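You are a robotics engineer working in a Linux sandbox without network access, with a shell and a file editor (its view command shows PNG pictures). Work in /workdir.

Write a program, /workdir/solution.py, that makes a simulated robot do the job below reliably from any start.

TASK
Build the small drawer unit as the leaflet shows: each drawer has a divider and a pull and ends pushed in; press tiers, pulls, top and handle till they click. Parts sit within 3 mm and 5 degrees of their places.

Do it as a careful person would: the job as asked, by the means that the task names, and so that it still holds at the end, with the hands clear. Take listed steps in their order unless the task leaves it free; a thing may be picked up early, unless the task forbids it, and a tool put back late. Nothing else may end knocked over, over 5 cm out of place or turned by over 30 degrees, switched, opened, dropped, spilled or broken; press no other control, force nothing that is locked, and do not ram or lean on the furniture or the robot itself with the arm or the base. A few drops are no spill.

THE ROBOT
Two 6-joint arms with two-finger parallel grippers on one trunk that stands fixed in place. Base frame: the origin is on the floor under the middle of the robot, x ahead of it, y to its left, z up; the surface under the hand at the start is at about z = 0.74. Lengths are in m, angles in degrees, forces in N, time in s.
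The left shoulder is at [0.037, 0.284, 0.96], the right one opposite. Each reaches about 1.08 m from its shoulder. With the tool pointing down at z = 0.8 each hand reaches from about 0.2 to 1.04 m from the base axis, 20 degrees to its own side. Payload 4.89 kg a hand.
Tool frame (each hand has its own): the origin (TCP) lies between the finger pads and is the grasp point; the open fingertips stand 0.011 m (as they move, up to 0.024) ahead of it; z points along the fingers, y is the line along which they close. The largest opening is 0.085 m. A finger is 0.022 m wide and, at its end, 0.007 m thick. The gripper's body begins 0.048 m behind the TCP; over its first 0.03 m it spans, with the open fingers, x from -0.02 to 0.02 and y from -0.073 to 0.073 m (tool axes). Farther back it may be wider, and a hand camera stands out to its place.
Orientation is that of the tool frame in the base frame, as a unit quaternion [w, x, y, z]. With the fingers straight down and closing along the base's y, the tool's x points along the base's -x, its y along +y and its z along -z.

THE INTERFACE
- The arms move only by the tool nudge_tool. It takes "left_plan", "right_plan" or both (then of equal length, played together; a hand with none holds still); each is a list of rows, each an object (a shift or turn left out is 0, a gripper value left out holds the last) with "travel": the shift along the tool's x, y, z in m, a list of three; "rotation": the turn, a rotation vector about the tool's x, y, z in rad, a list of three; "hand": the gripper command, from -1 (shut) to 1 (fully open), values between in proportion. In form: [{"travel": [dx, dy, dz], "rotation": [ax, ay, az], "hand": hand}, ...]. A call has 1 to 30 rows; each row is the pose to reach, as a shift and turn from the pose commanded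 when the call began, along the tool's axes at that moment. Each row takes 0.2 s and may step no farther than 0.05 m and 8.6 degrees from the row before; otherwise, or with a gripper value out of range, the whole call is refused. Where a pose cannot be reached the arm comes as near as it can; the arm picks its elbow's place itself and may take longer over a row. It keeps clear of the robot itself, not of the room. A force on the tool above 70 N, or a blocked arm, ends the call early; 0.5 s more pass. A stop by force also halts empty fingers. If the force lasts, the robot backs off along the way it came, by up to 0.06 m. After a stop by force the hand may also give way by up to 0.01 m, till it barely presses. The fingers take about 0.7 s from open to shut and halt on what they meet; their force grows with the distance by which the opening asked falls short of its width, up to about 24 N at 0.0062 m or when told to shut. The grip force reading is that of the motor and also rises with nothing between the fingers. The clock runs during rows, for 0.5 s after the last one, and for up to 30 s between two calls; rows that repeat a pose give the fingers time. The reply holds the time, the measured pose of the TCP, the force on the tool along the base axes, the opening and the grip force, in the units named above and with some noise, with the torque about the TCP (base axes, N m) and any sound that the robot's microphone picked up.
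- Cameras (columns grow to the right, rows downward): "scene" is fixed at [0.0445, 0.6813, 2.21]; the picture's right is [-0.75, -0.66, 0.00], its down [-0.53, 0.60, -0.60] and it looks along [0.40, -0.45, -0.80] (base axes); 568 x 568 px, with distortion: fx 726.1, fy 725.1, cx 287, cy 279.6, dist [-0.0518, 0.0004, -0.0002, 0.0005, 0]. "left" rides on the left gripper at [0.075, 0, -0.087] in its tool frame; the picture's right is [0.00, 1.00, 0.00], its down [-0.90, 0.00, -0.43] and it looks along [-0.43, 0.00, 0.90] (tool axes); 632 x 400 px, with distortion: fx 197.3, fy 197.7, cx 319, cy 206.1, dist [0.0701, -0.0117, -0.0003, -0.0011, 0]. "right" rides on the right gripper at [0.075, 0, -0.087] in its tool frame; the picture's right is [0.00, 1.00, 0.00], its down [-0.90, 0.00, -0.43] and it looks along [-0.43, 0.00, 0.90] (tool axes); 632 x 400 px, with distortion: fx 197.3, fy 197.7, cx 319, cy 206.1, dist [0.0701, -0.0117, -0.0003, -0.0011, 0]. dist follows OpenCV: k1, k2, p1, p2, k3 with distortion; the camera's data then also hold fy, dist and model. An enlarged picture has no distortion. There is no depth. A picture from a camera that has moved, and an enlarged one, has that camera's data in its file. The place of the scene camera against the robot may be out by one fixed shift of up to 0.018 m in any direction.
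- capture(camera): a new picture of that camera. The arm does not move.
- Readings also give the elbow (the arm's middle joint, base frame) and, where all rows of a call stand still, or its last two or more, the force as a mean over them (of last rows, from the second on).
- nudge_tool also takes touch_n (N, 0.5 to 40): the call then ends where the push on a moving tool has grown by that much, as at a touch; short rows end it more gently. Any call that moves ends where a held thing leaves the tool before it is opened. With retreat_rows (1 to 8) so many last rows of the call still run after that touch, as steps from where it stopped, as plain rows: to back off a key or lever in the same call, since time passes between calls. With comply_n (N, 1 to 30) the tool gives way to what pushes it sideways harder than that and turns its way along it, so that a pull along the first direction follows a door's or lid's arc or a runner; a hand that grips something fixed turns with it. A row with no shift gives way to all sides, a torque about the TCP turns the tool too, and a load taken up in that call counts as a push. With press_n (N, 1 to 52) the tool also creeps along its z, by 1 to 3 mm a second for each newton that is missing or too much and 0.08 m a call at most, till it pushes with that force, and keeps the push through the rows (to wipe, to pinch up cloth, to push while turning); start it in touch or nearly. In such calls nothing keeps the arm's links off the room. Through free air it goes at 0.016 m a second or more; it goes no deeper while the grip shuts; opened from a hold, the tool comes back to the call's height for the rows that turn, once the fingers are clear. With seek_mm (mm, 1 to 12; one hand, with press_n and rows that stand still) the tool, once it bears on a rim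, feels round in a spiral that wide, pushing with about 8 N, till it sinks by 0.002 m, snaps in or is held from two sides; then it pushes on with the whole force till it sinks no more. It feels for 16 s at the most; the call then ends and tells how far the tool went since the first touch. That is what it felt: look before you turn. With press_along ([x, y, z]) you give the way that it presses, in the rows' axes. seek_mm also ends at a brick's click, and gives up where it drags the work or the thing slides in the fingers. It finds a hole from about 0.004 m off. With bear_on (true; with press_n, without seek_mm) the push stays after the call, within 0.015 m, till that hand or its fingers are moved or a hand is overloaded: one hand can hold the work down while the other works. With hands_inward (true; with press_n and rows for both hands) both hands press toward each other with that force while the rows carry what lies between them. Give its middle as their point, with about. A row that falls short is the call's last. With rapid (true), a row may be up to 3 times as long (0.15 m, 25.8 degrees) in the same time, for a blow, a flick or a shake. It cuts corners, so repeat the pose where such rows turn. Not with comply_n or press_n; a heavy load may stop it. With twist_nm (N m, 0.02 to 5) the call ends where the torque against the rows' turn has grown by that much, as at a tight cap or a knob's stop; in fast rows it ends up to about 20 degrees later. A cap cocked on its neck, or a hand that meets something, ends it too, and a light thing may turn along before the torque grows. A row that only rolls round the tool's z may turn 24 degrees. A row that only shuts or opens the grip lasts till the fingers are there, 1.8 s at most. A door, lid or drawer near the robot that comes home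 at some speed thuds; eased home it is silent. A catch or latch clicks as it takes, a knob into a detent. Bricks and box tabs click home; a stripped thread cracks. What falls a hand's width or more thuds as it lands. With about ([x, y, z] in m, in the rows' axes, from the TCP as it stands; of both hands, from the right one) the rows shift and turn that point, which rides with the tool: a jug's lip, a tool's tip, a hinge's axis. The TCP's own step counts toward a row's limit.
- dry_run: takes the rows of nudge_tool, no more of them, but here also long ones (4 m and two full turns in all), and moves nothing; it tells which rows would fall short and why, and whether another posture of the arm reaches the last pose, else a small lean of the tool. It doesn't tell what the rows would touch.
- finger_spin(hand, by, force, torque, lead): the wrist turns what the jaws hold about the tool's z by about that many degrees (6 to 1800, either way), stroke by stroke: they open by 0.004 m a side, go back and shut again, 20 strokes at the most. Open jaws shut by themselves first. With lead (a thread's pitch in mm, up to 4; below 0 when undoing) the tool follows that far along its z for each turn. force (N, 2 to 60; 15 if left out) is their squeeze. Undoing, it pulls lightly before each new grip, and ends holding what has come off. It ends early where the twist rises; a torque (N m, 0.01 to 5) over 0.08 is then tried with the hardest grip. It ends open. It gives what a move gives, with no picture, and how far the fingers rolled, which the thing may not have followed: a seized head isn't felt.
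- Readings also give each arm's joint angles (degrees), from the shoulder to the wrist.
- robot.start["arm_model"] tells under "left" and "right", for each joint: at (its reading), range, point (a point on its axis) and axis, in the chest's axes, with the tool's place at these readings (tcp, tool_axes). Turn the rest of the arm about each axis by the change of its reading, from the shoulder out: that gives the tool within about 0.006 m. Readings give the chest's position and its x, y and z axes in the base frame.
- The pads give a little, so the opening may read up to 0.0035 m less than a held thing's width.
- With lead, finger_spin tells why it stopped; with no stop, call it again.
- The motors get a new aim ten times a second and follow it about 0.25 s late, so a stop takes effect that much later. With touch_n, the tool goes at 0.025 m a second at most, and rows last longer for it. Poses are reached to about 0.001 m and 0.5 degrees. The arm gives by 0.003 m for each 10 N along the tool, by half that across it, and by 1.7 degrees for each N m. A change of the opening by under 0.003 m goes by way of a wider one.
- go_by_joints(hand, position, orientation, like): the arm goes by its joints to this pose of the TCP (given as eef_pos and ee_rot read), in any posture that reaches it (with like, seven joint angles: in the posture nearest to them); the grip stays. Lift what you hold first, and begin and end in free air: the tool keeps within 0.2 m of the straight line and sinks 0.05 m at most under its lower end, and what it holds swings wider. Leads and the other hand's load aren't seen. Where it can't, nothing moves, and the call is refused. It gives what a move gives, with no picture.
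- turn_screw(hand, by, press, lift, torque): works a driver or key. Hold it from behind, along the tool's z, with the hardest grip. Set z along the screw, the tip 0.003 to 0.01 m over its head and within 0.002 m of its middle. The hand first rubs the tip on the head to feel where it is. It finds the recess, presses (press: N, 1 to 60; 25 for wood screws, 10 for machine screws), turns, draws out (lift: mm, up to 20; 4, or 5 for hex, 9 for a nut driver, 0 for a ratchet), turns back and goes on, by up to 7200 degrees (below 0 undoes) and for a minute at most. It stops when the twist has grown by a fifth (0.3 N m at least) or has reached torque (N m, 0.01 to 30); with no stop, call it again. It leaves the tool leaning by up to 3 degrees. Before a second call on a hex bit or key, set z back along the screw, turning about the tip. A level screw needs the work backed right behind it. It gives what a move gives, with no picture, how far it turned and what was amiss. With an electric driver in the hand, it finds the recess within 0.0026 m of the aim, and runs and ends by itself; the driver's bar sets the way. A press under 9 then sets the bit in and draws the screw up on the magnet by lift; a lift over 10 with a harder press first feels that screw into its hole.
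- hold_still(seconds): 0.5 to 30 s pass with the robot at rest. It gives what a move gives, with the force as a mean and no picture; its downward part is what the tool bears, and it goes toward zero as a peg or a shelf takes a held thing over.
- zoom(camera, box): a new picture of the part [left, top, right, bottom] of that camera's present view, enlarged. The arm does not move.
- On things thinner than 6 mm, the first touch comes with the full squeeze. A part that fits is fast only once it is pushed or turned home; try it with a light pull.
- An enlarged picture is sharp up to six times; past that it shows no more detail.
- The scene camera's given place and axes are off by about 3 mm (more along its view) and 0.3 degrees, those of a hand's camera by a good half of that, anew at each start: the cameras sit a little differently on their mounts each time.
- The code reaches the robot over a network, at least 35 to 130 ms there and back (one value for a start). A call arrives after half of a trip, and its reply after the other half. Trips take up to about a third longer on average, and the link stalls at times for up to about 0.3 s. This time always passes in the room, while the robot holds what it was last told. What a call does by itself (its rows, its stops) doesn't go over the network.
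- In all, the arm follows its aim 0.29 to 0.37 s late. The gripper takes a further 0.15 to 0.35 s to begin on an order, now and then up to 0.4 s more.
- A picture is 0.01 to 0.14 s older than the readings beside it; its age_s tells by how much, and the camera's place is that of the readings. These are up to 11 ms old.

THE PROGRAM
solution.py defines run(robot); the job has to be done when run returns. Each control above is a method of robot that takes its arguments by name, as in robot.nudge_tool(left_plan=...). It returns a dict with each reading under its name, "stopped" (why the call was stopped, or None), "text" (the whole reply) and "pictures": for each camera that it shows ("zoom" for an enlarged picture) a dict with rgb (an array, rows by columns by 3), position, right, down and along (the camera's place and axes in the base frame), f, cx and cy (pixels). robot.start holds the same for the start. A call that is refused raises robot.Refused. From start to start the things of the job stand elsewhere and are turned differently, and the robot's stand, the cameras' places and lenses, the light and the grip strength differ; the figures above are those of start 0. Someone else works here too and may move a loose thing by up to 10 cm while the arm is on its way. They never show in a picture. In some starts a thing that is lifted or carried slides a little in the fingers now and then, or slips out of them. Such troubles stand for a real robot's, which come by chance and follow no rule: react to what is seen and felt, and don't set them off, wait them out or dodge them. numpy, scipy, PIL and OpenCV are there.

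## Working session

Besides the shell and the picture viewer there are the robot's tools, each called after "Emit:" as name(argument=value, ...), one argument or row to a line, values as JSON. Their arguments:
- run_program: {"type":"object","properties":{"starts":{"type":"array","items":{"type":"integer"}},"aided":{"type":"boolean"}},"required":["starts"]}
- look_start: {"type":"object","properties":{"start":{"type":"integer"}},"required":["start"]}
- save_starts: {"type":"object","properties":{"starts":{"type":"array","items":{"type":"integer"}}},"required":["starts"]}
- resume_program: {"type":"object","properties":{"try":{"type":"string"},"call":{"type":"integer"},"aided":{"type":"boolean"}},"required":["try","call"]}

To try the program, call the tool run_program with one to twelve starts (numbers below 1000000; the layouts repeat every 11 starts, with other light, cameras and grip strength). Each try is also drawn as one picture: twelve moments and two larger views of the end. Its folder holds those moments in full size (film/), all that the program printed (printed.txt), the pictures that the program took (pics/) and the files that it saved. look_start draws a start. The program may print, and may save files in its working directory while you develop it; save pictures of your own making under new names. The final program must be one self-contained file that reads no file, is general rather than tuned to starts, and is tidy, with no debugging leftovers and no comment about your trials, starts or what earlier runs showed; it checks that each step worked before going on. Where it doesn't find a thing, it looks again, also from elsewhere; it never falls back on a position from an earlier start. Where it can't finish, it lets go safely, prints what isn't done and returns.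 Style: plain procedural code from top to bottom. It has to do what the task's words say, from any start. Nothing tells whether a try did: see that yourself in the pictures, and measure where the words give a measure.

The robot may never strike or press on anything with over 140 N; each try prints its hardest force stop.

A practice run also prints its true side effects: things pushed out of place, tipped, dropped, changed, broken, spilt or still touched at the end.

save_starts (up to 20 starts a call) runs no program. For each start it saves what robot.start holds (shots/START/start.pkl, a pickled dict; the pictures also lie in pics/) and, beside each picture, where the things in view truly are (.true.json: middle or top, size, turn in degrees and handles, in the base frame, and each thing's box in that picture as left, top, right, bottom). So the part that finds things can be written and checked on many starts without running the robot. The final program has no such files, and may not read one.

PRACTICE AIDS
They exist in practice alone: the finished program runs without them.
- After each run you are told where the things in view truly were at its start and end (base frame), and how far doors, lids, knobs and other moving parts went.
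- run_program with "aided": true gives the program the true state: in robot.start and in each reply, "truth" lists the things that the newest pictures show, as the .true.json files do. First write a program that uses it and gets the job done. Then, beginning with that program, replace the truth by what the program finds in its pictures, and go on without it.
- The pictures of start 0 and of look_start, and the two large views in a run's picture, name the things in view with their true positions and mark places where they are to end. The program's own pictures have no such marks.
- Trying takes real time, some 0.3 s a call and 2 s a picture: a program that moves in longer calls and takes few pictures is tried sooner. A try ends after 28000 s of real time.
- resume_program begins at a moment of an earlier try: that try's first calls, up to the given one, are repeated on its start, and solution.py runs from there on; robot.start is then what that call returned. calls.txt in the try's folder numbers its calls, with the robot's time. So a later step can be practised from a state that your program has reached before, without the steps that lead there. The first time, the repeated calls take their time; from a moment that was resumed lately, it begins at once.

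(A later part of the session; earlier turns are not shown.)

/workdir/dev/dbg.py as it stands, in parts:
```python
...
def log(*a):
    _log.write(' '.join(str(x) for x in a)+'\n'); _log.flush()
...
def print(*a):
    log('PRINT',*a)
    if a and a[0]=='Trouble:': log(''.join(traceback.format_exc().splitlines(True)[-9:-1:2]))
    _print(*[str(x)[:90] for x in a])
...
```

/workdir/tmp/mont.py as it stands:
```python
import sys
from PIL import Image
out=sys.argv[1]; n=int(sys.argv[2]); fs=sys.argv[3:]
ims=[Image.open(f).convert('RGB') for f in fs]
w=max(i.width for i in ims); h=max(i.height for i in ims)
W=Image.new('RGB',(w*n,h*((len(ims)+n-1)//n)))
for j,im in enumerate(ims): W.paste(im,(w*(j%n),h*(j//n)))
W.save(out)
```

```bash
cd /workdir; python tmp/sum.py 021 | sed -E 's/( SLID\[[^]]*\])( SLID\[[^]]*\])+/\1..\2/g' | cut -c1-250
```

```text
## 021_start14 == end real 1376
@21 grey tier [yellow tier l t15 w3] n1 e0.83 c0.95  down[1020, 330]
@33 grey tier [grey tier r t0 w3] n1 e0.68 c0.85  down[700, 30]
@45 drawer [drawer 3 r t0 w2.4] n2 e0.62 c0.58  ok
@78 divider [divider 1 l t0 w2.9] n2 e0.60 c0.75  off[0.1, 0.6, -0.1, 1.43, 0.39, -0.25]
@97 purple tier [purple tier l t0 w3] n1 e0.62 c0.60  off[0.8, -0.4, 1.3, 0.04, -0.09, -0.19] PRESS snap ok
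@120 drawer [drawer 1 r t0 w2.4] n2 e0.63 c0.55  ok
@154 divider [divider 2 l t0 w2.9] n1 e0.61 c0.69  off[0.6, 0.8, 0.8, 2.21, 0.43, -0.04]
@170 yellow tier [yellow tier l t15 w3] n2 e0.66 c0.63  off[0.8, -0.2, 1.9, -0.02, 0.07, -0.06] PRESS snap ok
@197 drawer [drawer 2 r t0 w2.4] n2 e0.66 c0.65  ok
@216 pull [pull 1 r t25 w24] n1 e0.32 c0.35  snap ok
@231 divider [divider 3 l t0 w2.9] n10 e0.59 c0.73  SLID[-0.1, -0.7, 0.4, -1.73, -0.39, 0.08].. SLID[-0.1, -0.7, 0.5, -1.98, -0.51, 0.11] off[-0.2, 0.7, 1.2, 2.0, 0.34, 0.07]
@282 top tray [top tray l t0 w3] n2 e0.73 c0.68  off[-0.4, 0.1, 2.1, -0.05, 0.05, 0.07] PRESS snap ok
@307 handle [handle l t5 w71.4] n2 e0.54 c0.73  SLID[1.3, 0.1, 0.8, 0.31, -1.84, 0.46] snap off[0.6, -1.4, 0.2, -2.55, 0.44, 0.28] out[0.6, 1.5, 1.3]
@307 push_in ('drawer 2', [0.2, -2.5, 3.0, 0.0, 0.0, 0. n0  
@307 push_in ('drawer 3', [0.5, -2.3, 3.0, 0.0, 0.0, 0. n0 e0.63 c0.77  out[0.3, 0.2, 1.3]
@307 push_in ('drawer 3', [0.6, -2.3, 3.0, 0.0, 0.0, 0. n0 e0.65 c0.77  out[0.4, 0.3, 0.1] !Done. 
## 021_start15 == end real 1956
@21 grey tier [yellow tier l t0 w3] n1 e0.80 c0.86  down[720, 285]
@33 grey tier [grey tier r t0 w3] n1 e0.69 c0.88  down[740, -30]
@45 drawer [drawer 3 r t0 w2.4] n2 e0.64 c0.61  ok
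@77 divider [divider 2 l t0 w2.9] n1 e0.50 c0.61  off[-0.2, 0.4, -1.7, 0.25, 0.06, -0.11]
@93 purple tier [purple tier l t0 w3] n0 e0.78 c0.91  #99STOP:stopped in row 8 (left hand): the held thing left the tool; the commanded pose is now !Trouble: the left hand was stopped on its way: stopped in row 8 (left hand): the held thing left the 
@99 recover None n0   lost[]
@113 purple tier [purple tier l t0 w3] n1 e0.52 c0.81  snap off[2.5, -0.8, 0.6, 0.15, -0.39, -0.36]
@128 drawer [drawer 1 r t0 w2.4] n0 e0.74 c1.00  #134STOP:stopped in row 1 (right hand): the held thing left the tool; the commanded pose is no !Trouble: the left hand could not give way
@134 recover None n0   lost[]
@148 drawer [drawer 1 r t0 w2.4] n2 e0.21 c0.59  ok
@180 divider [divider 1 l t0 w2.9] n12 e0.47 c0.69  SLID[-0.2, 0.3, -0.4, 0.51, -1.52, -0.2].. SLID[-0.2, 0.3, -0.3, 0.55, -1.55, -0.09] !Trouble: the divider 1 does not go onto its seat
@236 recover None n0   lost[]
@251 divider n12 e0.51 c0.68  SLID[-1.0, 0.3, -0.3, 0.49, -1.53, -0.02].. SLID[-0.6, 0.3, 0.1, 0.49, -1.53, -0.12] off[0.8, 0.8, -1.4, 0.35, 0.3, 0.27]
@321 drawer [drawer 2 r t0 w2.4] n2 e0.26 c0.56  ok
@355 divider [divider 3 l t15 w2.9] n12 e0.58 c0.81  SLID[0.1, -0.2, 0.8, -1.02, 3.29, -0.08].. SLID[0.6, -0.2, 0.6, -1.24, 3.07, -0.37] !Trouble: the divider 3 does not go onto its seat
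@411 recover None n0   lost[]
@426 divider n12 e0.52 c0.74  SLID[5.8, -0.1, 4.4, -0.25, -1.83, 0.25].. SLID[6.8, 0.0, 3.4, -0.3, -0.8, -0.03] !Trouble: the divider 3 does not go onto its seat
@476 recover None n0   lost[]
@491 divider n12 e0.58 c0.80  SLID[1.6, -0.7, -0.7, -1.86, -1.87, -0.22] !Trouble: the divider 3 does not go onto its seat !Not done: divider, top tray, handle
## 021_start17 == end real 1316
@21 grey tier [purple tier l t0 w3] n1 e0.65 c0.74  down[720, 210]
@33 grey tier [grey tier r t0 w3] n1 e0.70 c0.80  down[740, 40]
@46 drawer [drawer 3 r t0 w2.4] n2 e0.18 c0.50  ok
@78 divider [divider 1 l t0 w2.9] n12 e0.56 c0.65  ok
@137 purple tier [purple tier l t0 w3] n1 e0.60 c0.40  off[-0.3, 0.3, 1.7, 0.06, 0.06, -0.16] PRESS snap ok
@162 drawer [drawer 1 r t0 w2.4] n2 e0.22 c0.53  ok
@195 divider [divider 2 l t0 w2.9] n6 e0.65 c0.71  off[-0.2, 0.0, 1.2, -0.1, 2.11, 0.49]
@230 yellow tier [yellow tier l t0 w3] n2 e0.54 c0.61  off[-0.1, 0.7, 2.0, -0.09, 0.06, -0.23] PRESS snap ok
@257 drawer [drawer 2 r t0 w2.4] n5 e0.66 c0.62  ok
@300 divider [divider 3 l t0 w2.9] n1 e0.60 c0.78  off[-0.2, 0.8, 0.3, 1.35, 0.12, 0.05]
@316 top tray [top tray l t5 w3] n2 e0.71 c0.66  off[-0.3, 0.2, 2.1, -0.07, 0.02, 0.21] PRESS snap ok
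@342 handle [handle l t10 w71.4] n1 e0.25 c0.70  SLID[0.1, 0.1, -0.9, -0.39, -1.92, -0.3] snap ok out[0.5, 0.5, 0.6] !Done. 
## 021_start18 == end real 1189
@21 grey tier [yellow tier r t0 w3] n1 e0.74 c0.96  down[690, -240]
@33 grey tier [grey tier r t0 w3] n1 e0.84 c0.85  down[740, 10]
@46 drawer [drawer 1 r t0 w2.4] n2 e0.60 c0.54  ok
@78 divider [divider 1 l t0 w2.9] n1 e0.57 c0.70  off[0.6, 0.0, 1.5, 0.77, 0.33, 0.08]
@110 drawer [drawer 3 r t0 w2.4] n2 e0.64 c0.58  ok
@176 drawer [drawer 2 r t0 w2.4] n2 e0.65 c0.63  ok
@195 pull [pull 1 r t0 w24] n1 e0.62 c0.60  snap off[-0.3, -0.1, 1.3, -0.9, 0.75, -0.02]
@210 divider [divider 3 l t10 w2.9] n3 e0.59 c0.80  off[1.3, 1.4, 0.3, 2.02, 0.01, 0.04]
@234 top tray [top tray l t5 w3] n1 e0.67 c0.63  off[0.1, 0.4, 2.2, 0.2, -0.01, 0.11] PRESS snap off[0.1, 0.2, 1.4, -0.08, -0.09, 0.07]
@257 handle [handle l t15 w71.4] n2 e0.56 c0.64  SLID[1.3, 0.1, 0.7, 0.2, -2.08, 0.3] snap SEEK off[0.2, 0.8, 0.4, 1.89, -0.28, 0.3] out[1.3, 0.4, 0.3]
@257 push_in ('drawer 1', [0.1, -2.3, 3.0, 0.0, 0.0, 0. n0 e0.67 c0.76  out[0.3, 0.4, 0.4] !Done. 
## 021_start19 == end real 2085
@21 grey tier [yellow tier r t0 w3] n1 e0.73 c0.87  down[990, -465]
@35 grey tier [grey tier r t0 w3] n1 e0.69 c0.87  down[790, 0]
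@47 drawer [drawer 1 r t0 w2.4] n2 e0.60 c0.63  ok
@65 pull [pull 1 r t0 w24] n1 e0.61 c0.48  SLID[-0.2, 0.1, 3.5, 0.41, 0.02, 0.27] snap ok
@80 divider [divider 1 l t0 w2.9] n5 e0.60 c0.60  ok
@112 purple tier [purple tier l t0 w3] n1 e0.63 c0.67  off[-0.1, -0.1, 1.7, 0.06, -0.1, 0.12] PRESS snap ok
@134 drawer [drawer 3 r t0 w2.4] n2 e0.22 c0.54  ok
@153 pull [pull 3 r t0 w24] n1 e0.58 c0.64  snap off[1.3, -0.3, -0.3, -0.02, -0.98, 0.35]
@168 divider [divider 2 l t0 w2.9] n12 e0.59 c0.69  SLID[0.5, 0.2, -2.8, 1.25, -1.78, 0.2].. SLID[-0.1, 0.1, -2.8, 1.48, -1.93, 0.44] !Trouble: the divider 2 does not go onto its seat
@224 recover None n0   lost[]
@239 divider n12 e0.57 c0.68  SLID[0.1, 0.0, -2.6, 1.24, -1.53, 0.59].. SLID[0.5, 0.2, -2.5, 1.42, -1.89, 0.26] !Trouble: the divider 2 does not go onto its seat
@289 recover None n0   lost[]
@304 divider n12 e0.58 c0.67  SLID[0.6, 0.1, -2.2, 1.41, -1.57, 0.42].. SLID[0.6, 0.2, -2.3, 1.49, -1.52, 0.32] !Trouble: the divider 2 does not go onto its seat
@354 recover None n0   lost[]
@369 divider n12 e0.58 c0.70  SLID[0.5, 0.1, -1.9, 1.34, -1.62, 0.49].. SLID[0.4, 0.2, -2.0, 1.43, -1.51, 0.25] !Trouble: the divider 2 does not go onto its seat
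@419 recover None n0   lost[]
@434 divider n12 e0.57 c0.70  SLID[0.7, 0.2, -1.9, 1.4, -1.73, 0.35].. SLID[-0.2, 0.0, -2.0, 1.3, -1.77, 0.57] !Trouble: the divider 2 does not go onto its seat
@484 recover None n0   lost[]
@499 divider n12 e0.59 c0.71  SLID[0.4, 0.0, -1.6, 1.27, -1.92, 0.52].. SLID[0.4, 0.2, -1.9, 1.39, -1.6, 0.36] !Trouble: the divider 2 does not go onto its seat !Not done: divider, yellow tier, drawer, pull, divider, top tray, handle
## 021_start20 == end real 1721
@21 grey tier [yellow tier l t10 w3] n1 e0.72 c0.93  down[1035, 315]
@33 grey tier [grey tier r t0 w3] n1 e0.68 c0.83  down[730, -40]
@45 drawer [drawer 2 r t0 w2.4] n0 e0.08 c0.53  !Trouble: the drawer 2 is not where it was
@47 recover None n0   lost[]
@61 drawer [drawer 2 r t0 w2.4] n2 e0.68 c0.62  ok
@93 divider [divider 1 l t0 w2.9] n1 e0.62 c0.67  off[-0.2, 0.7, 0.2, 1.24, 0.08, -0.05]
@124 drawer [drawer 1 r t0 w2.4] n2 e0.65 c0.64  ok
@142 pull [pull 1 r t10 w24] n1 e0.50 c0.64  snap ok
@157 divider [divider 2 l t0 w2.9] n3 e0.60 c0.69  off[0.3, 1.3, 0.5, 2.1, -0.05, 0.06]
@181 yellow tier [yellow tier l t10 w3] n1 e0.67 c0.54  off[0.0, -0.2, 1.3, 0.08, 0.01, -0.13] PRESS snap ok
@203 drawer [drawer 3 r t0 w2.4] n2 e0.19 c0.53  ok
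@221 pull [top tray l t0 w3] n1 e0.78 c0.54  down[735, -210]
@234 pull [pull 3 r t55 w24] n1 e0.64 c0.62  down[900, -420]
@263 divider [divider 3 l t10 w2.9] n1 e0.63 c0.72  off[-0.1, 0.5, 0.9, 1.31, 0.14, -0.05]
@279 top tray [top tray r t0 w3] n2 e0.72 c0.65  pop SEEK !Trouble: the hand could not draw back from the top tray
@298 recover None n0   lost[]
@325 top tray [top tray r t0 w3] n2 e0.51 c0.64  off[-0.1, 0.5, 1.5, -0.13, -0.07, -0.0] PRESS snap ok
@350 handle [handle l t0 w71.4] n2 e0.57 c0.71  snap off[0.1, 1.3, -0.4, 2.51, 0.12, 0.16] out[0.5, 1.7, 0.5]
@350 push_in ('drawer 2', [-0.8, -2.7, 3.0, 0.0, 0.0, - n0 e0.57 c0.75  out[0.6, -0.1, 0.5] !Done. 
```

```bash
cd /workdir; f() { awk -v a="$2" -v b="$3" '$0 ~ "== state "a" " {p=1} $0 ~ "== state "b" " {p=0} p' runs/$1/log.txt | grep -E "touch_n': 3|<< guide|fit|pick_up" | cut -c1-150 | awk '/touch_n/{getline n; print "   TOUCH", $1, $7,$8,$9, n, ($0~/heard/?"SNAP":""); next} /<< guide/{next} /grey tier/{next} {print}'; }; f 021_start19 168 224 | head -44
```

```text
>> pick_up ('divider 2', 'left', 'tilt', 0, 'w', 2.9, [0.0, 0.0, 38.0], 0.7)
  fit53 rack ['l'] e0.83 c1.00 [215] [0.2, -0.2, -1.3, 0.0, 0.0, 0.24]
  fit54 divider 2 ['l'] e0.88 c0.82 [155] [-0.3, 0.0, -0.1, 0.0, 0.0, -0.01]
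  fit55 divider 2 ['l', 'r'] e0.68 c0.91 [75, 110] [0.0, -0.1, -2.0, 1.05, -1.43, 0.33]
<< refit_in_hand [0.4, 0.1, -2.0, 1.05, -1.43, 0.33]
  fit57 drawer 3+pull 3 ['l', 'r'] e0.70 c0.87 [641, 610] [-0.0, 0.4, 1.1, 0.0, 0.0, -0.03]
   TOUCH #180 F[-0.5, 0.1, 1.7] << guide [0.5, 0.5, 6.4, 0.26, 0.03, 0.08] 
   TOUCH #183 F[-0.7, 0.0, 0.8] << guide [-0.2, -1.4, 6.5, -0.23, 0.19, 0.08] 
  fit58 divider 2 ['l', 'r'] e0.71 c0.86 [64, 104] [-0.0, 0.1, -0.7, 0.21, -0.35, -0.13]
<< refit_in_hand [0.5, 0.2, -2.8, 1.25, -1.78, 0.2]
  fit60 drawer 3+pull 3 ['l', 'r'] e0.72 c0.87 [534, 631] [-0.6, -1.9, 0.8, 0.0, 0.0, -0.32]
   TOUCH #188 F[-0.3, 0.1, 0.0] << guide [0.2, -0.3, 7.2, -0.35, -0.25, -0.05] 
   TOUCH #191 F[-0.1, 0.3, -0.3] << guide [0.4, -0.5, 38.7, -0.35, -0.08, -0.21] 
  fit61 divider 2 ['l', 'r'] e0.69 c0.92 [75, 104] [0.0, -0.1, 0.7, -0.06, 0.28, 0.12]
<< refit_in_hand [0.4, 0.2, -2.1, 1.2, -1.49, 0.32]
  fit63 drawer 3+pull 3 ['l', 'r'] e0.68 c0.87 [555, 586] [-0.2, 0.5, 1.0, 0.0, 0.0, -0.32]
   TOUCH #196 F[-0.1, 0.5, 1.0] << guide [1.2, 0.1, 39.0, 0.11, -0.05, 0.4] 
   TOUCH #199 F[-0.4, -0.7, 0.4] << guide [-0.6, -0.8, 37.7, 0.11, -0.04, -0.17] 
  fit64 divider 2 ['l', 'r'] e0.75 c0.96 [99, 110] [-0.3, -0.0, -0.5, 0.24, -0.65, -0.04]
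<< refit_in_hand [0.3, 0.2, -2.6, 1.43, -2.15, 0.28]
  fit66 drawer 3+pull 3 ['l', 'r'] e0.68 c0.86 [537, 581] [-0.4, -0.0, 1.0, 0.0, 0.0, -0.3]
   TOUCH #204 F[-0.4, 0.5, 1.2] << guide [-0.2, 0.0, 39.1, 0.03, -0.37, -0.15] 
   TOUCH #207 F[-0.2, -0.4, 0.5] << guide [-0.9, 0.8, 37.7, 0.03, -0.21, -0.15] 
  fit67 divider 2 ['l', 'r'] e0.72 c0.92 [101, 100] [-0.2, -0.0, -0.1, -0.12, 0.4, 0.07]
<< refit_in_hand [-0.0, 0.1, -2.7, 1.32, -1.75, 0.35]
  fit69 drawer 3+pull 3 ['l', 'r'] e0.67 c0.86 [545, 577] [-0.3, 0.1, 1.0, 0.0, 0.0, -0.37]
   TOUCH #212 F[-0.8, 0.1, 1.2] << guide [0.4, 0.3, 39.3, 0.15, 0.19, 0.37] 
   TOUCH #215 F[0.5, -0.6, 1.6] << guide [1.1, -0.5, 37.9, 0.15, 0.19, 0.37] 
  fit70 divider 2 ['l', 'r'] e0.72 c0.93 [96, 111] [-0.1, -0.1, -0.1, 0.16, -0.18, 0.08]
<< refit_in_hand [-0.1, 0.1, -2.8, 1.48, -1.93, 0.44]
  fit72 drawer 3+pull 3 ['l', 'r'] e0.68 c0.86 [567, 582] [-0.1, 0.0, 1.0, 0.0, 0.0, -0.29]
   TOUCH #220 F[-0.4, 0.2, 1.5] << guide [-1.2, -0.4, 7.3, -0.01, -0.16, 0.25] 
   TOUCH #223 F[-0.2, -0.2, 0.2] << guide [-0.2, -1.2, 37.8, -0.02, 0.01, -0.32] 
```

```bash
cd /workdir; python tmp/mont.py tmp/a.png 1 runs/021_start19/fit058.jpg runs/021_start19/fit060.jpg
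```

```text
(no output)
```

View /workdir/tmp/a.png

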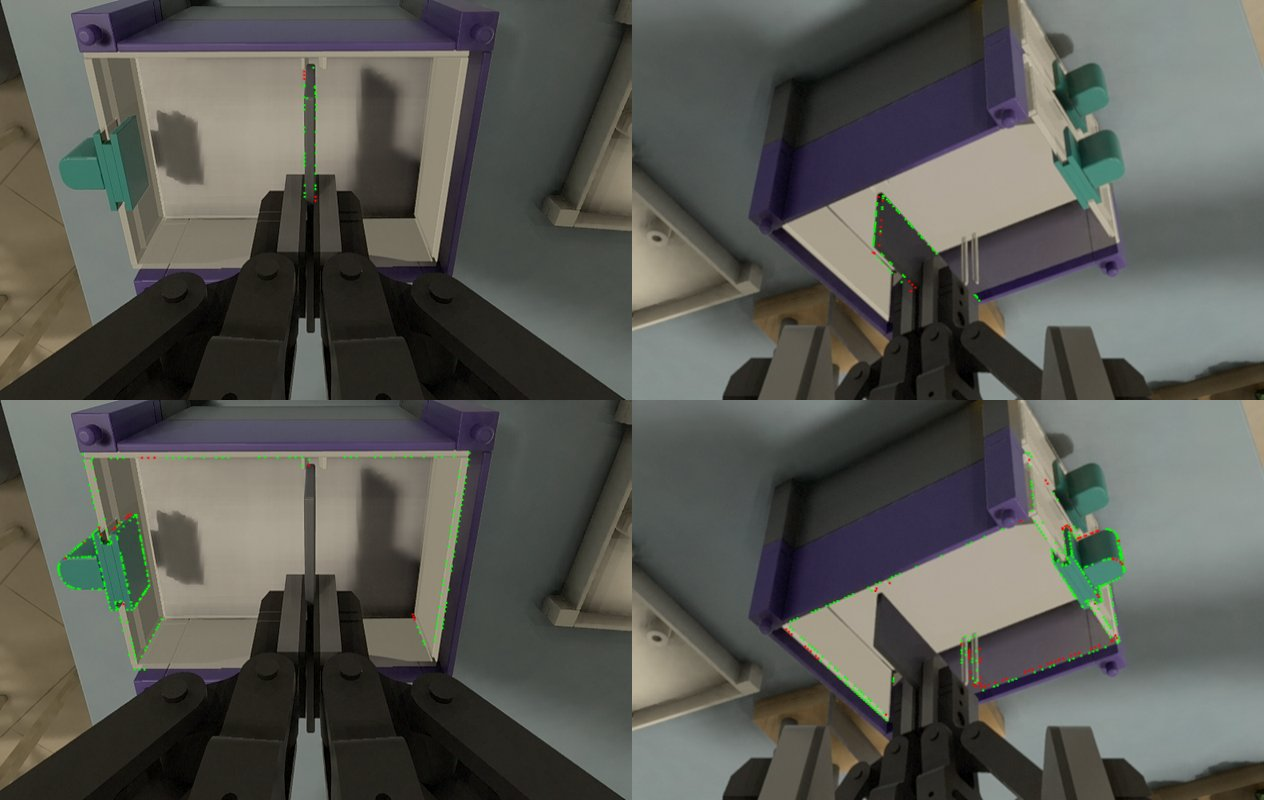

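```bash
cd /workdir; cat > tmp/h.py <<'E'
import sys,re,ast,glob
for d in sorted(sum((glob.glob('runs/%s*'%a) for a in sys.argv[2:]),[])):
  L=open(d+'/log.txt').read().split('\n'); name=''; out=[]
  for i,l in enumerate(L):
    if l.startswith('>> pick_up'): name=ast.literal_eval(l[11:])[0]; out.append([name])
    if l.startswith('>> set_down'): out[-1][0]='-'
    if "'touch_n': 3" in l and L[i+1].startswith('<< guide'): out[-1].append(round(ast.literal_eval(L[i+1][9:])[2]-2))
  print(d[5:],[o[1:14] for o in out if re.search(sys.argv[1],o[0])])
E
for k in divider drawer pull "tier|tray" handle; do echo $k; python tmp/h.py "$k" 018 021; done
```

```text
divider
018_start1 [[35, 35, 1], [3], [35, 35, 35, 35, 35, 35, 35, 2]]
018_start5 [[35, 2], [2], [0]]
021_start14 [[34, 1], [2], [34, 34, 34, 34, 34, 35, 4, 34, 35, 2]]
021_start15 [[0], [34, 34, 33, 33, 33, 33, 33, 34, 34, 33, 33, 33, 34], [33, 33, 32, 32, 32, 31, 32, 32, 32, 32, 32, 32, 32]]
021_start17 [[33, 33, 33, 33, 33, 33, 33, 33, 34, 34, 33, 1], [34, 34, 34, 34, 33, 1], [2]]
021_start18 [[2], [2], [34, 34, 2]]
021_start19 [[35, 32, 33, 33, 2], [4, 4, 5, 37, 37, 36, 37, 36, 37, 36, 5, 36, 36]]
021_start20 [[2], [34, 34, 3], [1]]
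drawer
018_start1 [[0], [1], [1]]
018_start5 [[0], [0], [0]]
021_start14 [[0], [0], [1]]
021_start15 [[0], [], [0], [1]]
021_start17 [[0], [0], [4, 4, 1]]
021_start18 [[0], [0], [0]]
021_start19 [[0], [0]]
021_start20 [[], [0], [-1], [0]]
pull
018_start1 [[0], [0], [10, 10, 1]]
018_start5 [[1], [1], [1]]
021_start14 [[1], [1], [2]]
021_start15 [[0], [0], [1]]
021_start17 [[0], [1], [1]]
021_start18 [[1], [1], [1]]
021_start19 [[1], [0]]
021_start20 [[1], [1], [1]]
tier|tray
018_start1 [[1], [1], [5, 1]]
018_start5 [[1], [0], [5, 4, 5, 5, 4, 4, 1]]
021_start14 [[1], [5, 2], [5, 2]]
021_start15 [[], [1], [2]]
021_start17 [[1], [6, 2], [6, 1]]
021_start18 [[0], [1], [2]]
021_start19 [[2]]
021_start20 [[0], [1], [4, 4], [4, 0]]
handle
018_start1 [[8, 8, 8, 8, 9, 8, 10, 10, 10, 1]]
018_start5 [[6, 7, 1]]
021_start14 [[8, 2]]
021_start15 []
021_start17 [[1]]
021_start18 [[8, 8]]
021_start19 []
021_start20 [[7, 1]]
```

```bash
cd /workdir; f() { awk -v a="$2" -v b="$3" '$0 ~ "== state "a" " {p=1} $0 ~ "== state "b" " {p=0} p' runs/$1/log.txt | grep -E "touch_n': 3|<< guide|fit|pick_up" | cut -c1-150 | awk '/touch_n/{getline n; print "   TOUCH", $1, n, ($0~/heard/?"SNAP":""); next} /<< guide/{next} /refit/{next} {print}'; }; f 021_start17 78 137 | head -14;  f 021_start17 78 137 | tail -9; echo; f 021_start15 180 236 | head -14; echo;  f 021_start15 251 306 | tail -8
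```

```text
>> pick_up ('divider 1', 'left', 'tilt', 0, 'w', 2.9, [0.0, 0.0, 38.0], 0.0)
  fit20 rack ['l'] e0.76 c1.00 [172] [-1.6, -0.9, 0.4, 0.0, 0.0, 0.16]
  fit21 divider 1 ['l'] e0.91 c0.84 [162] [0.2, 0.1, 0.1, 0.0, 0.0, 0.03]
  fit22 divider 1 ['l', 'r'] e0.76 c0.85 [106, 142] [0.7, 0.2, -0.8, -0.29, 1.02, 0.02]
  fit23 grey tier ['l', 'r'] e0.73 c0.72 [232, 574] [-0.0, -0.8, 0.2, 0.0, 0.0, 0.08]
  fit24 drawer 3+pull 2 ['l', 'r'] e0.68 c0.91 [573, 626] [-0.2, 0.5, 0.3, 0.0, 0.0, -0.19]
   TOUCH #90 << guide [0.3, 0.1, 35.2, 0.05, -0.03, 0.0] 
   TOUCH #93 << guide [0.5, 0.1, 35.1, 0.05, -0.03, 0.0] 
  fit25 divider 1 ['l', 'r'] e0.72 c0.83 [99, 130] [1.1, -0.0, 0.3, -0.15, -0.21, 0.07]
  fit26 grey tier ['l', 'r'] e0.66 c0.68 [262, 531] [-0.1, -0.4, 0.9, 0.0, 0.0, 0.06]
  fit27 drawer 3+pull 2 ['l', 'r'] e0.57 c0.91 [402, 555] [-0.3, 0.5, 0.5, 0.0, 0.0, -0.24]
   TOUCH #98 << guide [-0.0, -0.1, 35.0, -0.2, 0.0, -0.08] 
   TOUCH #101 << guide [0.3, -0.5, 35.2, -0.2, 0.0, -0.08] 
  fit28 divider 1 ['l', 'r'] e0.74 c0.84 [88, 140] [0.3, 0.0, 0.5, -0.0, -0.64, -0.02]
   TOUCH #125 << guide [0.2, -0.2, 36.0, 0.18, 0.01, -0.12] 
  fit37 divider 1 ['l', 'r'] e0.75 c0.84 [92, 139] [-0.5, 0.0, -0.0, -0.18, 1.08, -0.05]
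  fit38 grey tier ['l', 'r'] e0.66 c0.70 [269, 516] [-0.1, -0.0, 0.9, 0.0, 0.0, 0.03]
  fit39 drawer 3+pull 2 ['l', 'r'] e0.64 c0.90 [447, 594] [-0.2, 0.1, 0.6, 0.0, 0.0, -0.27]
   TOUCH #130 << guide [-0.3, 0.2, 35.2, -0.05, 0.03, -0.05] 
   TOUCH #133 << guide [-0.4, -0.1, 3.2, -0.13, 0.11, -0.05] 
  fit40 grey tier ['l', 'r'] e0.58 c0.65 [278, 447] [0.1, 0.3, 1.0, 0.0, 0.0, -0.1]
  fit41 drawer 3+pull 2 ['l', 'r'] e0.56 c0.88 [501, 510] [-0.2, -0.1, 0.8, 0.0, 0.0, -0.12]
  fit42 divider 1 ['l', 'r'] e0.80 c0.93 [99, 125] [0.4, -0.1, -0.3, -0.12, 0.37, -0.21]

>> pick_up ('divider 1', 'left', 'tilt', 0, 'w', 2.9, [0.0, 0.0, 38.0], 0.1)
  fit51 rack ['l'] e0.89 c1.00 [181] [-0.1, 0.2, -0.1, 0.0, 0.0, 0.04]
  fit52 divider 1 ['l'] e0.93 c0.84 [161] [-0.5, 0.2, 0.0, 0.0, 0.0, 0.11]
  fit53 divider 1 ['l', 'r'] e0.69 c0.83 [72, 108] [-1.0, 0.1, -0.5, 0.09, -0.39, -0.08]
  fit54 grey tier+purple tier ['l', 'r'] e0.51 c0.76 [242, 640] [-0.5, -1.4, 0.9, 0.0, 0.0, 0.55]
  fit55 grey tier+purple tier ['l', 'r'] e0.58 c0.83 [143, 724] [-2.3, 0.1, -0.8, 0.0, 0.0, 0.22]
  fit56 drawer 1+pull 2 ['l', 'r'] e0.58 c0.88 [592, 454] [1.4, -0.2, 0.6, 0.0, 0.0, -0.32]
   TOUCH #192 << guide [0.3, -0.1, 36.2, 0.16, -0.15, 0.07] 
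   TOUCH #195 << guide [-0.0, 0.3, 36.2, 0.16, -0.15, 0.07] 
  fit57 divider 1 ['l', 'r'] e0.63 c0.85 [94, 92] [0.5, 0.0, -0.2, 0.39, -1.03, -0.12]
  fit58 grey tier+purple tier ['l', 'r'] e0.54 c0.79 [143, 715] [0.3, -0.2, -0.5, 0.0, 0.0, 0.02]
  fit59 drawer 1+pull 2 ['l', 'r'] e0.56 c0.85 [510, 459] [1.0, 0.1, 0.6, 0.0, 0.0, -0.29]
   TOUCH #200 << guide [0.1, 0.1, 35.2, -0.02, 0.27, 0.14] 
   TOUCH #203 << guide [0.0, -0.1, 35.4, -0.02, 0.27, 0.14] 

  fit171 drawer 2+pull 3 ['l', 'r'] e0.59 c0.80 [458, 487] [0.5, 0.1, 0.8, 0.0, 0.0, -0.09]
   TOUCH #529 << guide [-0.5, -0.0, 35.6, 0.21, -0.05, 0.2] 
   TOUCH #532 << guide [-0.8, -0.4, 34.4, 0.13, 0.03, 0.21] 
  fit172 divider 3 ['l', 'r'] e0.74 c0.93 [50, 204] [0.1, -0.2, -0.1, -0.47, -0.44, 0.03]
  fit173 grey tier+purple tier+yellow tier ['l', 'r'] e0.70 c0.85 [207, 965] [-0.2, 0.1, 0.3, 0.0, 0.0, -0.03]
  fit174 drawer 2+pull 3 ['l', 'r'] e0.60 c0.80 [476, 501] [0.6, 0.0, 0.6, 0.0, 0.0, -0.17]
   TOUCH #537 << guide [-0.9, -0.0, 34.9, -0.06, 0.14, -0.05] 
   TOUCH #540 << guide [-0.4, -0.5, 34.7, -0.15, 0.06, -0.04] 
```

```bash
cd /workdir; python tmp/mont.py tmp/a.png 1 runs/021_start17/fit028.jpg runs/021_start15/fit057.jpg runs/021_start15/fit172.jpg
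```

```text
(no output)
```

View /workdir/tmp/a.png

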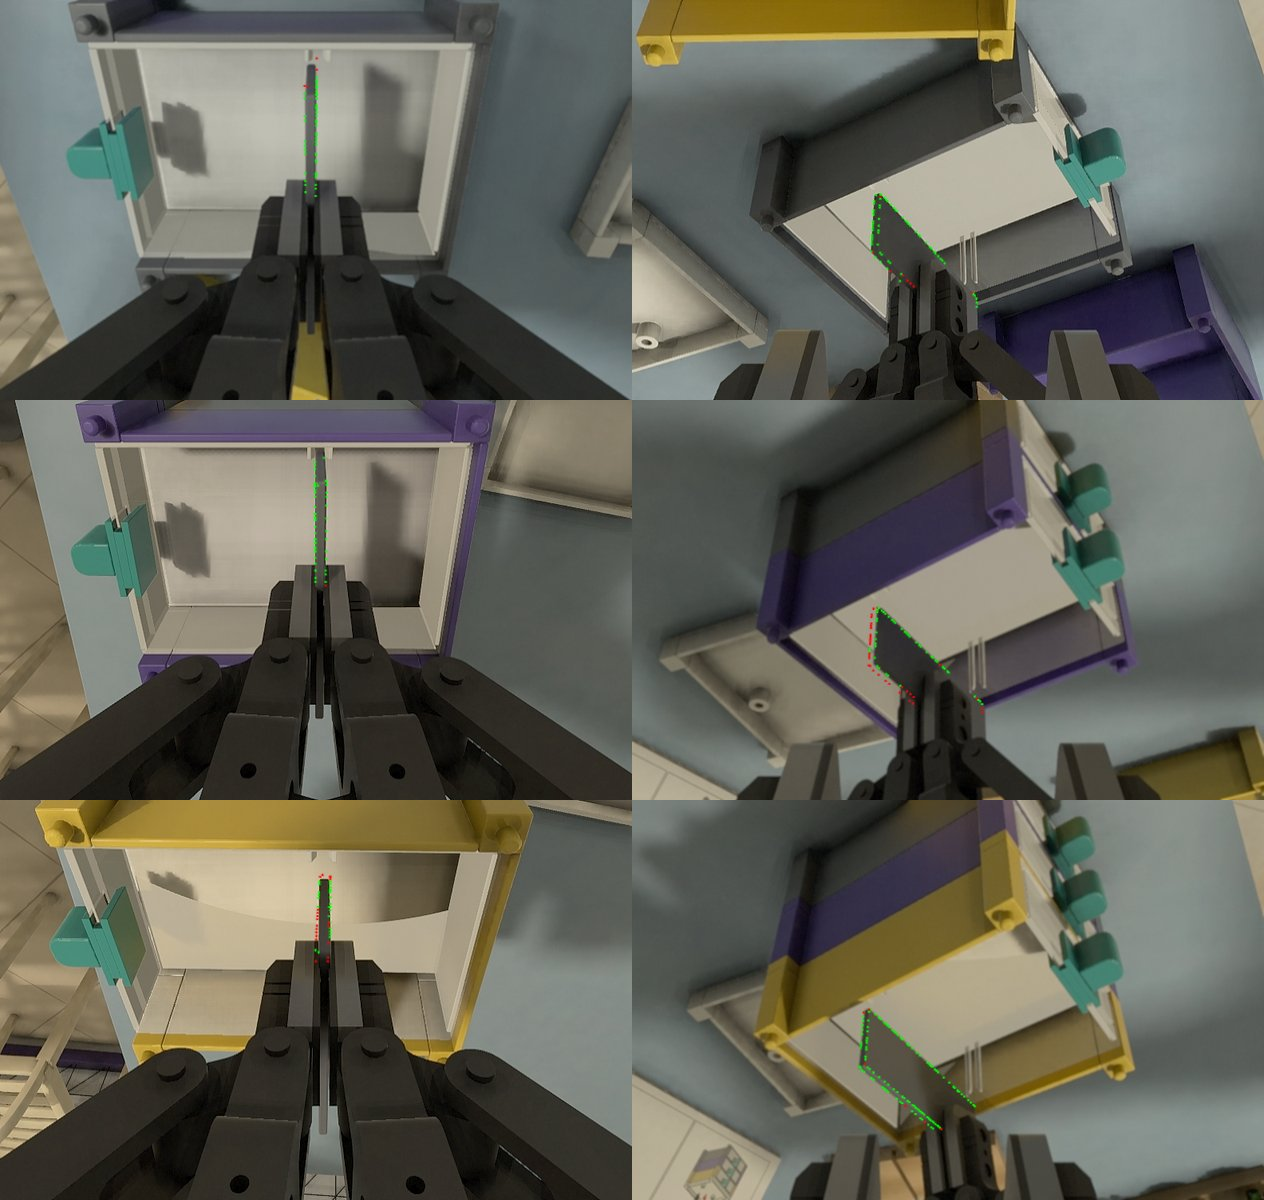

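```bash
cd /workdir; awk '/== state 279/{p=1} /== state 325/{p=0} p' runs/021_start20/log.txt | cut -c1-200 | grep -v -e "best" -e "<< guide" | sed -n 9,36p | cut -c1-210; echo; awk '/== state 93 /{p=1} /== state 113/{p=0} p' runs/021_start15/log.txt | grep -v best| cut -c1-330 | sed -n '3,12p;/<< survey/p'; echo;  awk '/== state 128 /{p=1} /== state 148/{p=0} p' runs/021_start15/log.txt | grep -v best| cut -c1-330 | sed -n '3,13p;/<< survey/p'
```

```text
#285 t695.8 r[9] [798.7, -209.8, 836.3] F[-0.2, 0.4, -1.1] o3.0   
#286 t698.7 r[10] [800.4, -39.0, 932.5] F[0.6, -0.2, -1.0] o3.0   
#287 t702.1 l[11] [670.7, 75.2, 1030.6] F[1.3, -0.3, 0.2] o13.9   
  fit93 top tray ['r', 'l'] e0.75 c0.94 [412, 565] [-0.0, 0.4, 0.5, 0.65, -0.07, -0.01]
<< refit_in_hand [-0.0, 0.6, 0.5, 0.65, -0.07, -0.01]
  fit94 grey tier+purple tier+yellow tier ['r', 'l'] e0.72 c0.65 [530, 974] [0.4, 0.0, 0.5, 0.0, 0.0, -0.19]
#290 t705.6 r[8] [801.2, -39.9, 914.5] F[-0.6, -1.1, -1.0] o3.0   
#291 t707.4 r[6] [800.6, -40.0, 905.9] F[-0.6, 0.6, -0.9] o3.0 {'touch_n': 3} STOP:stopped in row 6 (right hand): the force on the tool changed by as much as was asked; the commanded pose now l 
#292 t709.0 r[4] [799.5, -39.4, 914.2] F[0.7, 0.2, -1.1] o3.0   
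#293 t710.3 r[3] [800.2, -39.6, 911.9] F[0.2, 0.2, -0.5] o3.0   
#294 t712.1 r[6] [801.2, -40.2, 905.8] F[0.2, 0.1, -0.5] o3.0 {'touch_n': 3} STOP:stopped in row 6 (right hand): the force on the tool changed by as much as was asked; the commanded pose now l 
#295 t729.6 r[2] [799.8, -41.1, 901.2] F[-0.2, 0.0, 7.0] o3.0 {'press_n': 8, 'seek_mm': 4}  heard: pop
#296 t731.0 r[3] [799.7, -41.4, 901.1] F[3.0, 4.0, 15.7] o3.0   
#297 t733.4 r[1] [799.6, -41.5, 901.3] F[-0.1, 0.2, 0.4] o14.0   
#298 t734.9 r[4] [798.7, -41.7, 915.3] F[0.0, 0.9, 0.3] o14.0   
PRINT Trouble: the hand could not draw back from the top tray
  File "solution.py", line 1402, in join
    ~~~~~~^^^^^^^^^^^^^^^^^^
    let_go(hand)
  File "solution.py", line 1188, in let_go

== state 298 recover real 1357
>> recover None
#299 t738.3 r[11] [799.1, -42.7, 976.0] F[0.3, 0.2, -0.2] o14.0 {'touch_n': 20}  
#300 t741.3 l[11] [599.9, 397.8, 1059.9] F[0.1, 0.1, 0.4] o13.9   
#301 t745.3 r[15] [601.1, -399.0, 1061.5] F[-0.7, 0.0, -0.2] o14.0   
>> survey 
#302 t748.0 l[10] [777.1, 360.0, 1018.6] F[0.0, -0.0, 0.4] o13.9 r[10] [775.7, -157.1, 1019.0] F[0.1, 0.6, 0.4] o14.0   

>> pick_up ('purple tier', 'left', 'tilt', 0, 'w', 3.0, [-48.0, 4.0, 42.0], 0.3)
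#94 t236.8 l[24] [655.7, 152.8, 832.4] F[-0.7, -0.2, 0.1] o13.9   
  fit29 purple tier ['l'] e0.78 c0.91 [514] [0.3, -0.4, -0.0, 0.0, 0.0, 0.16]
#96 t240.1 l[11] [655.5, 151.7, 782.2] F[0.6, -0.4, 0.2] o13.9 {'touch_n': 5}  
#97 t241.6 l[1] [655.5, 151.8, 782.2] F[-0.0, 0.1, 0.1] o2.5   
#98 t244.1 l[9] [655.7, 152.6, 848.2] F[0.2, -0.3, -1.1] o2.5   
#99 t246.4 l[12] [709.0, 71.7, 855.1] F[0.1, 0.5, 0.6] o0.1  STOP:stopped in row 8 (left hand): the held thing left the tool; the commanded pose is now the measured one 
PRINT Trouble: the left hand was stopped on its way: stopped in row 8 (left hand): the held thing left the tool; the commanded pose is now the measured one
  File "solution.py", line 1402, in join
    ~~~~~~^^^^^^^^^^^^^^^^^^
<< survey [('grey tier', [742.0, -41.0, 740.0, -85]), ('yellow tier', [720.0, 284.0, 740.0, 90]), ('purple tier', [698.0, 94.0, 740.0, -33]), ('top tray', [895.0, 28.0, 740.0, 173]), ('drawer 1', [704.0, -255.0, 740.0, -28]), ('drawer 2', [776.0, -422.0, 740.0, -6]), ('pull 2', [898.0, -397.0, 740.0, 56]), ('pull 3', [1067.0, -3

>> pick_up ('drawer 1', 'right', 'tilt', 0, 'w', 2.4, [0.0, -62.0, 31.0], 0.2)
#129 t322.9 r[15] [675.8, -310.0, 833.8] F[0.5, -0.2, 0.1] o13.4   
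  fit37 drawer 1 ['r'] e0.74 c1.00 [597] [0.5, -0.5, 0.4, 0.0, 0.0, -0.03]
#131 t326.7 r[14] [675.6, -310.0, 770.7] F[-0.4, 0.4, 0.1] o13.4 {'touch_n': 5}  
#132 t328.0 r[1] [675.6, -310.0, 770.7] F[0.2, -0.0, 0.0] o2.4   
#133 t330.4 r[8] [674.6, -310.8, 838.2] F[-0.7, -0.2, -0.3] o0.0   
#134 t331.6 l[16] [751.6, -87.1, 871.4] F[0.5, -0.2, -0.6] o14.0  STOP:stopped in row 1 (right hand): the held thing left the tool; the commanded pose is now the measured one 
PRINT Trouble: the left hand could not give way
  File "solution.py", line 1402, in join
    ~~~~~~^^^^^^^^^^^^^^^^^^
    travel(hand, shifted(base["pose"] @ entry @ gate, 0.022 * UP) @ inverse(part["grip"]))
<< survey [('grey tier', [743.0, -41.0, 740.0, -86]), ('yellow tier', [720.0, 284.0, 740.0, 90]), ('top tray', [895.0, 28.0, 740.0, 173]), ('drawer 1', [698.0, -266.0, 740.0, -27]), ('drawer 2', [777.0, -422.0, 740.0, -6]), ('pull 2', [898.0, -396.0, 740.0, 56]), ('pull 3', [1066.0, -310.0, 740.0, -92]), ('rack', [867.0, 235.0, 
```

```bash
cd /workdir; grep -h -o "heard:.*" runs/0{17,18,20,21}*/log.txt | cut -c1-30| sort | uniq -c; grep -H "heard:.*pop" runs/*/log.txt | grep -v SEEK | cut -c1-140; grep -h "pop" runs/020_start11/log.txt | grep -o "heard.*" | cut -c1-300; awk '/== state 325/{p=1} /== state 350/{p=0} p' runs/021_start20/log.txt | cut -c1-130 | grep -v -e "best" | sed -n 3,40p | grep -e touch -e heard -e guide -e pick -e "^#33[01]"; grep "<< survey" runs/021_start20/log.txt | tail -1 | cut -c1-400
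```

```text
      2 heard: pop
      1 heard: pop, snap
     64 heard: snap
runs/020_start11/log.txt:#223 t522.9 r[2] [668.6, -22.2, 887.4] F[0.0, -0.2, 7.9] o24.1 {'press_n': 8, 'seek_mm': 4, 'press_along': [0.34285
runs/020_start11/log.txt:#297 t681.3 l[2] [722.6, 38.1, 900.0] F[-0.9, 0.2, 6.0] o2.9 {'press_n': 8, 'seek_mm': 4, 'press_along': [-0.001993
runs/021_start20/log.txt:#295 t729.6 r[2] [799.8, -41.1, 901.2] F[-0.2, 0.0, 7.0] o3.0 {'press_n': 8, 'seek_mm': 4}  heard: pop
heard: pop
heard: pop, snap
>> pick_up ('top tray', 'right', 'tilt', 0, 'w', 3.0, [0.0, -64.0, 29.0], 0.0)
#328 t823.1 r[6] [795.3, -39.5, 900.7] F[-0.9, -0.3, 0.0] o14.0 {'touch_n': 5}  
#330 t827.0 r[8] [795.0, -40.0, 944.6] F[-0.2, 0.3, -0.9] o2.8   
#331 t828.4 r[3] [799.6, -40.2, 934.2] F[-0.5, 0.5, -0.1] o2.8   
<< guide [-0.5, 0.5, -0.3, 0.08, -0.02, 0.22]
#336 t839.0 r[6] [796.6, -40.1, 903.5] F[-1.4, -0.4, 0.0] o2.8 {'touch_n': 3} STOP:stopped in row 5 (right hand): the force on the
<< guide [0.0, -0.1, 6.5, 0.24, -0.02, 0.05]
<< guide [-0.1, -0.2, 0.7, -0.16, 0.0, 0.16]
<< guide [0.5, -0.6, 0.5, 0.08, -0.02, -0.35]
#339 t844.2 r[6] [795.9, -40.2, 899.7] F[0.5, 0.6, 1.3] o2.8 {'touch_n': 3} STOP:stopped in row 6 (right hand): the force on the t
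<< guide [0.4, 0.5, 2.5, 0.08, -0.02, -0.35]
#346 t855.8 r[5] [731.2, -42.1, 908.9] F[-0.4, 0.4, 0.7] o0.0 {'touch_n': 5}  
#347 t858.0 r[7] [731.3, -41.5, 899.2] F[1.5, -1.8, 3.7] o0.0   heard: snap
<< survey [('grey tier', [737.0, -40.0, 740.0, -89]), ('top tray', [736.0, -42.0, 871.0, 91]), ('rack', [809.0, 227.0, 740.0, -79]), ('handle', [923.0, 238.0, 756.0, 80])]
```

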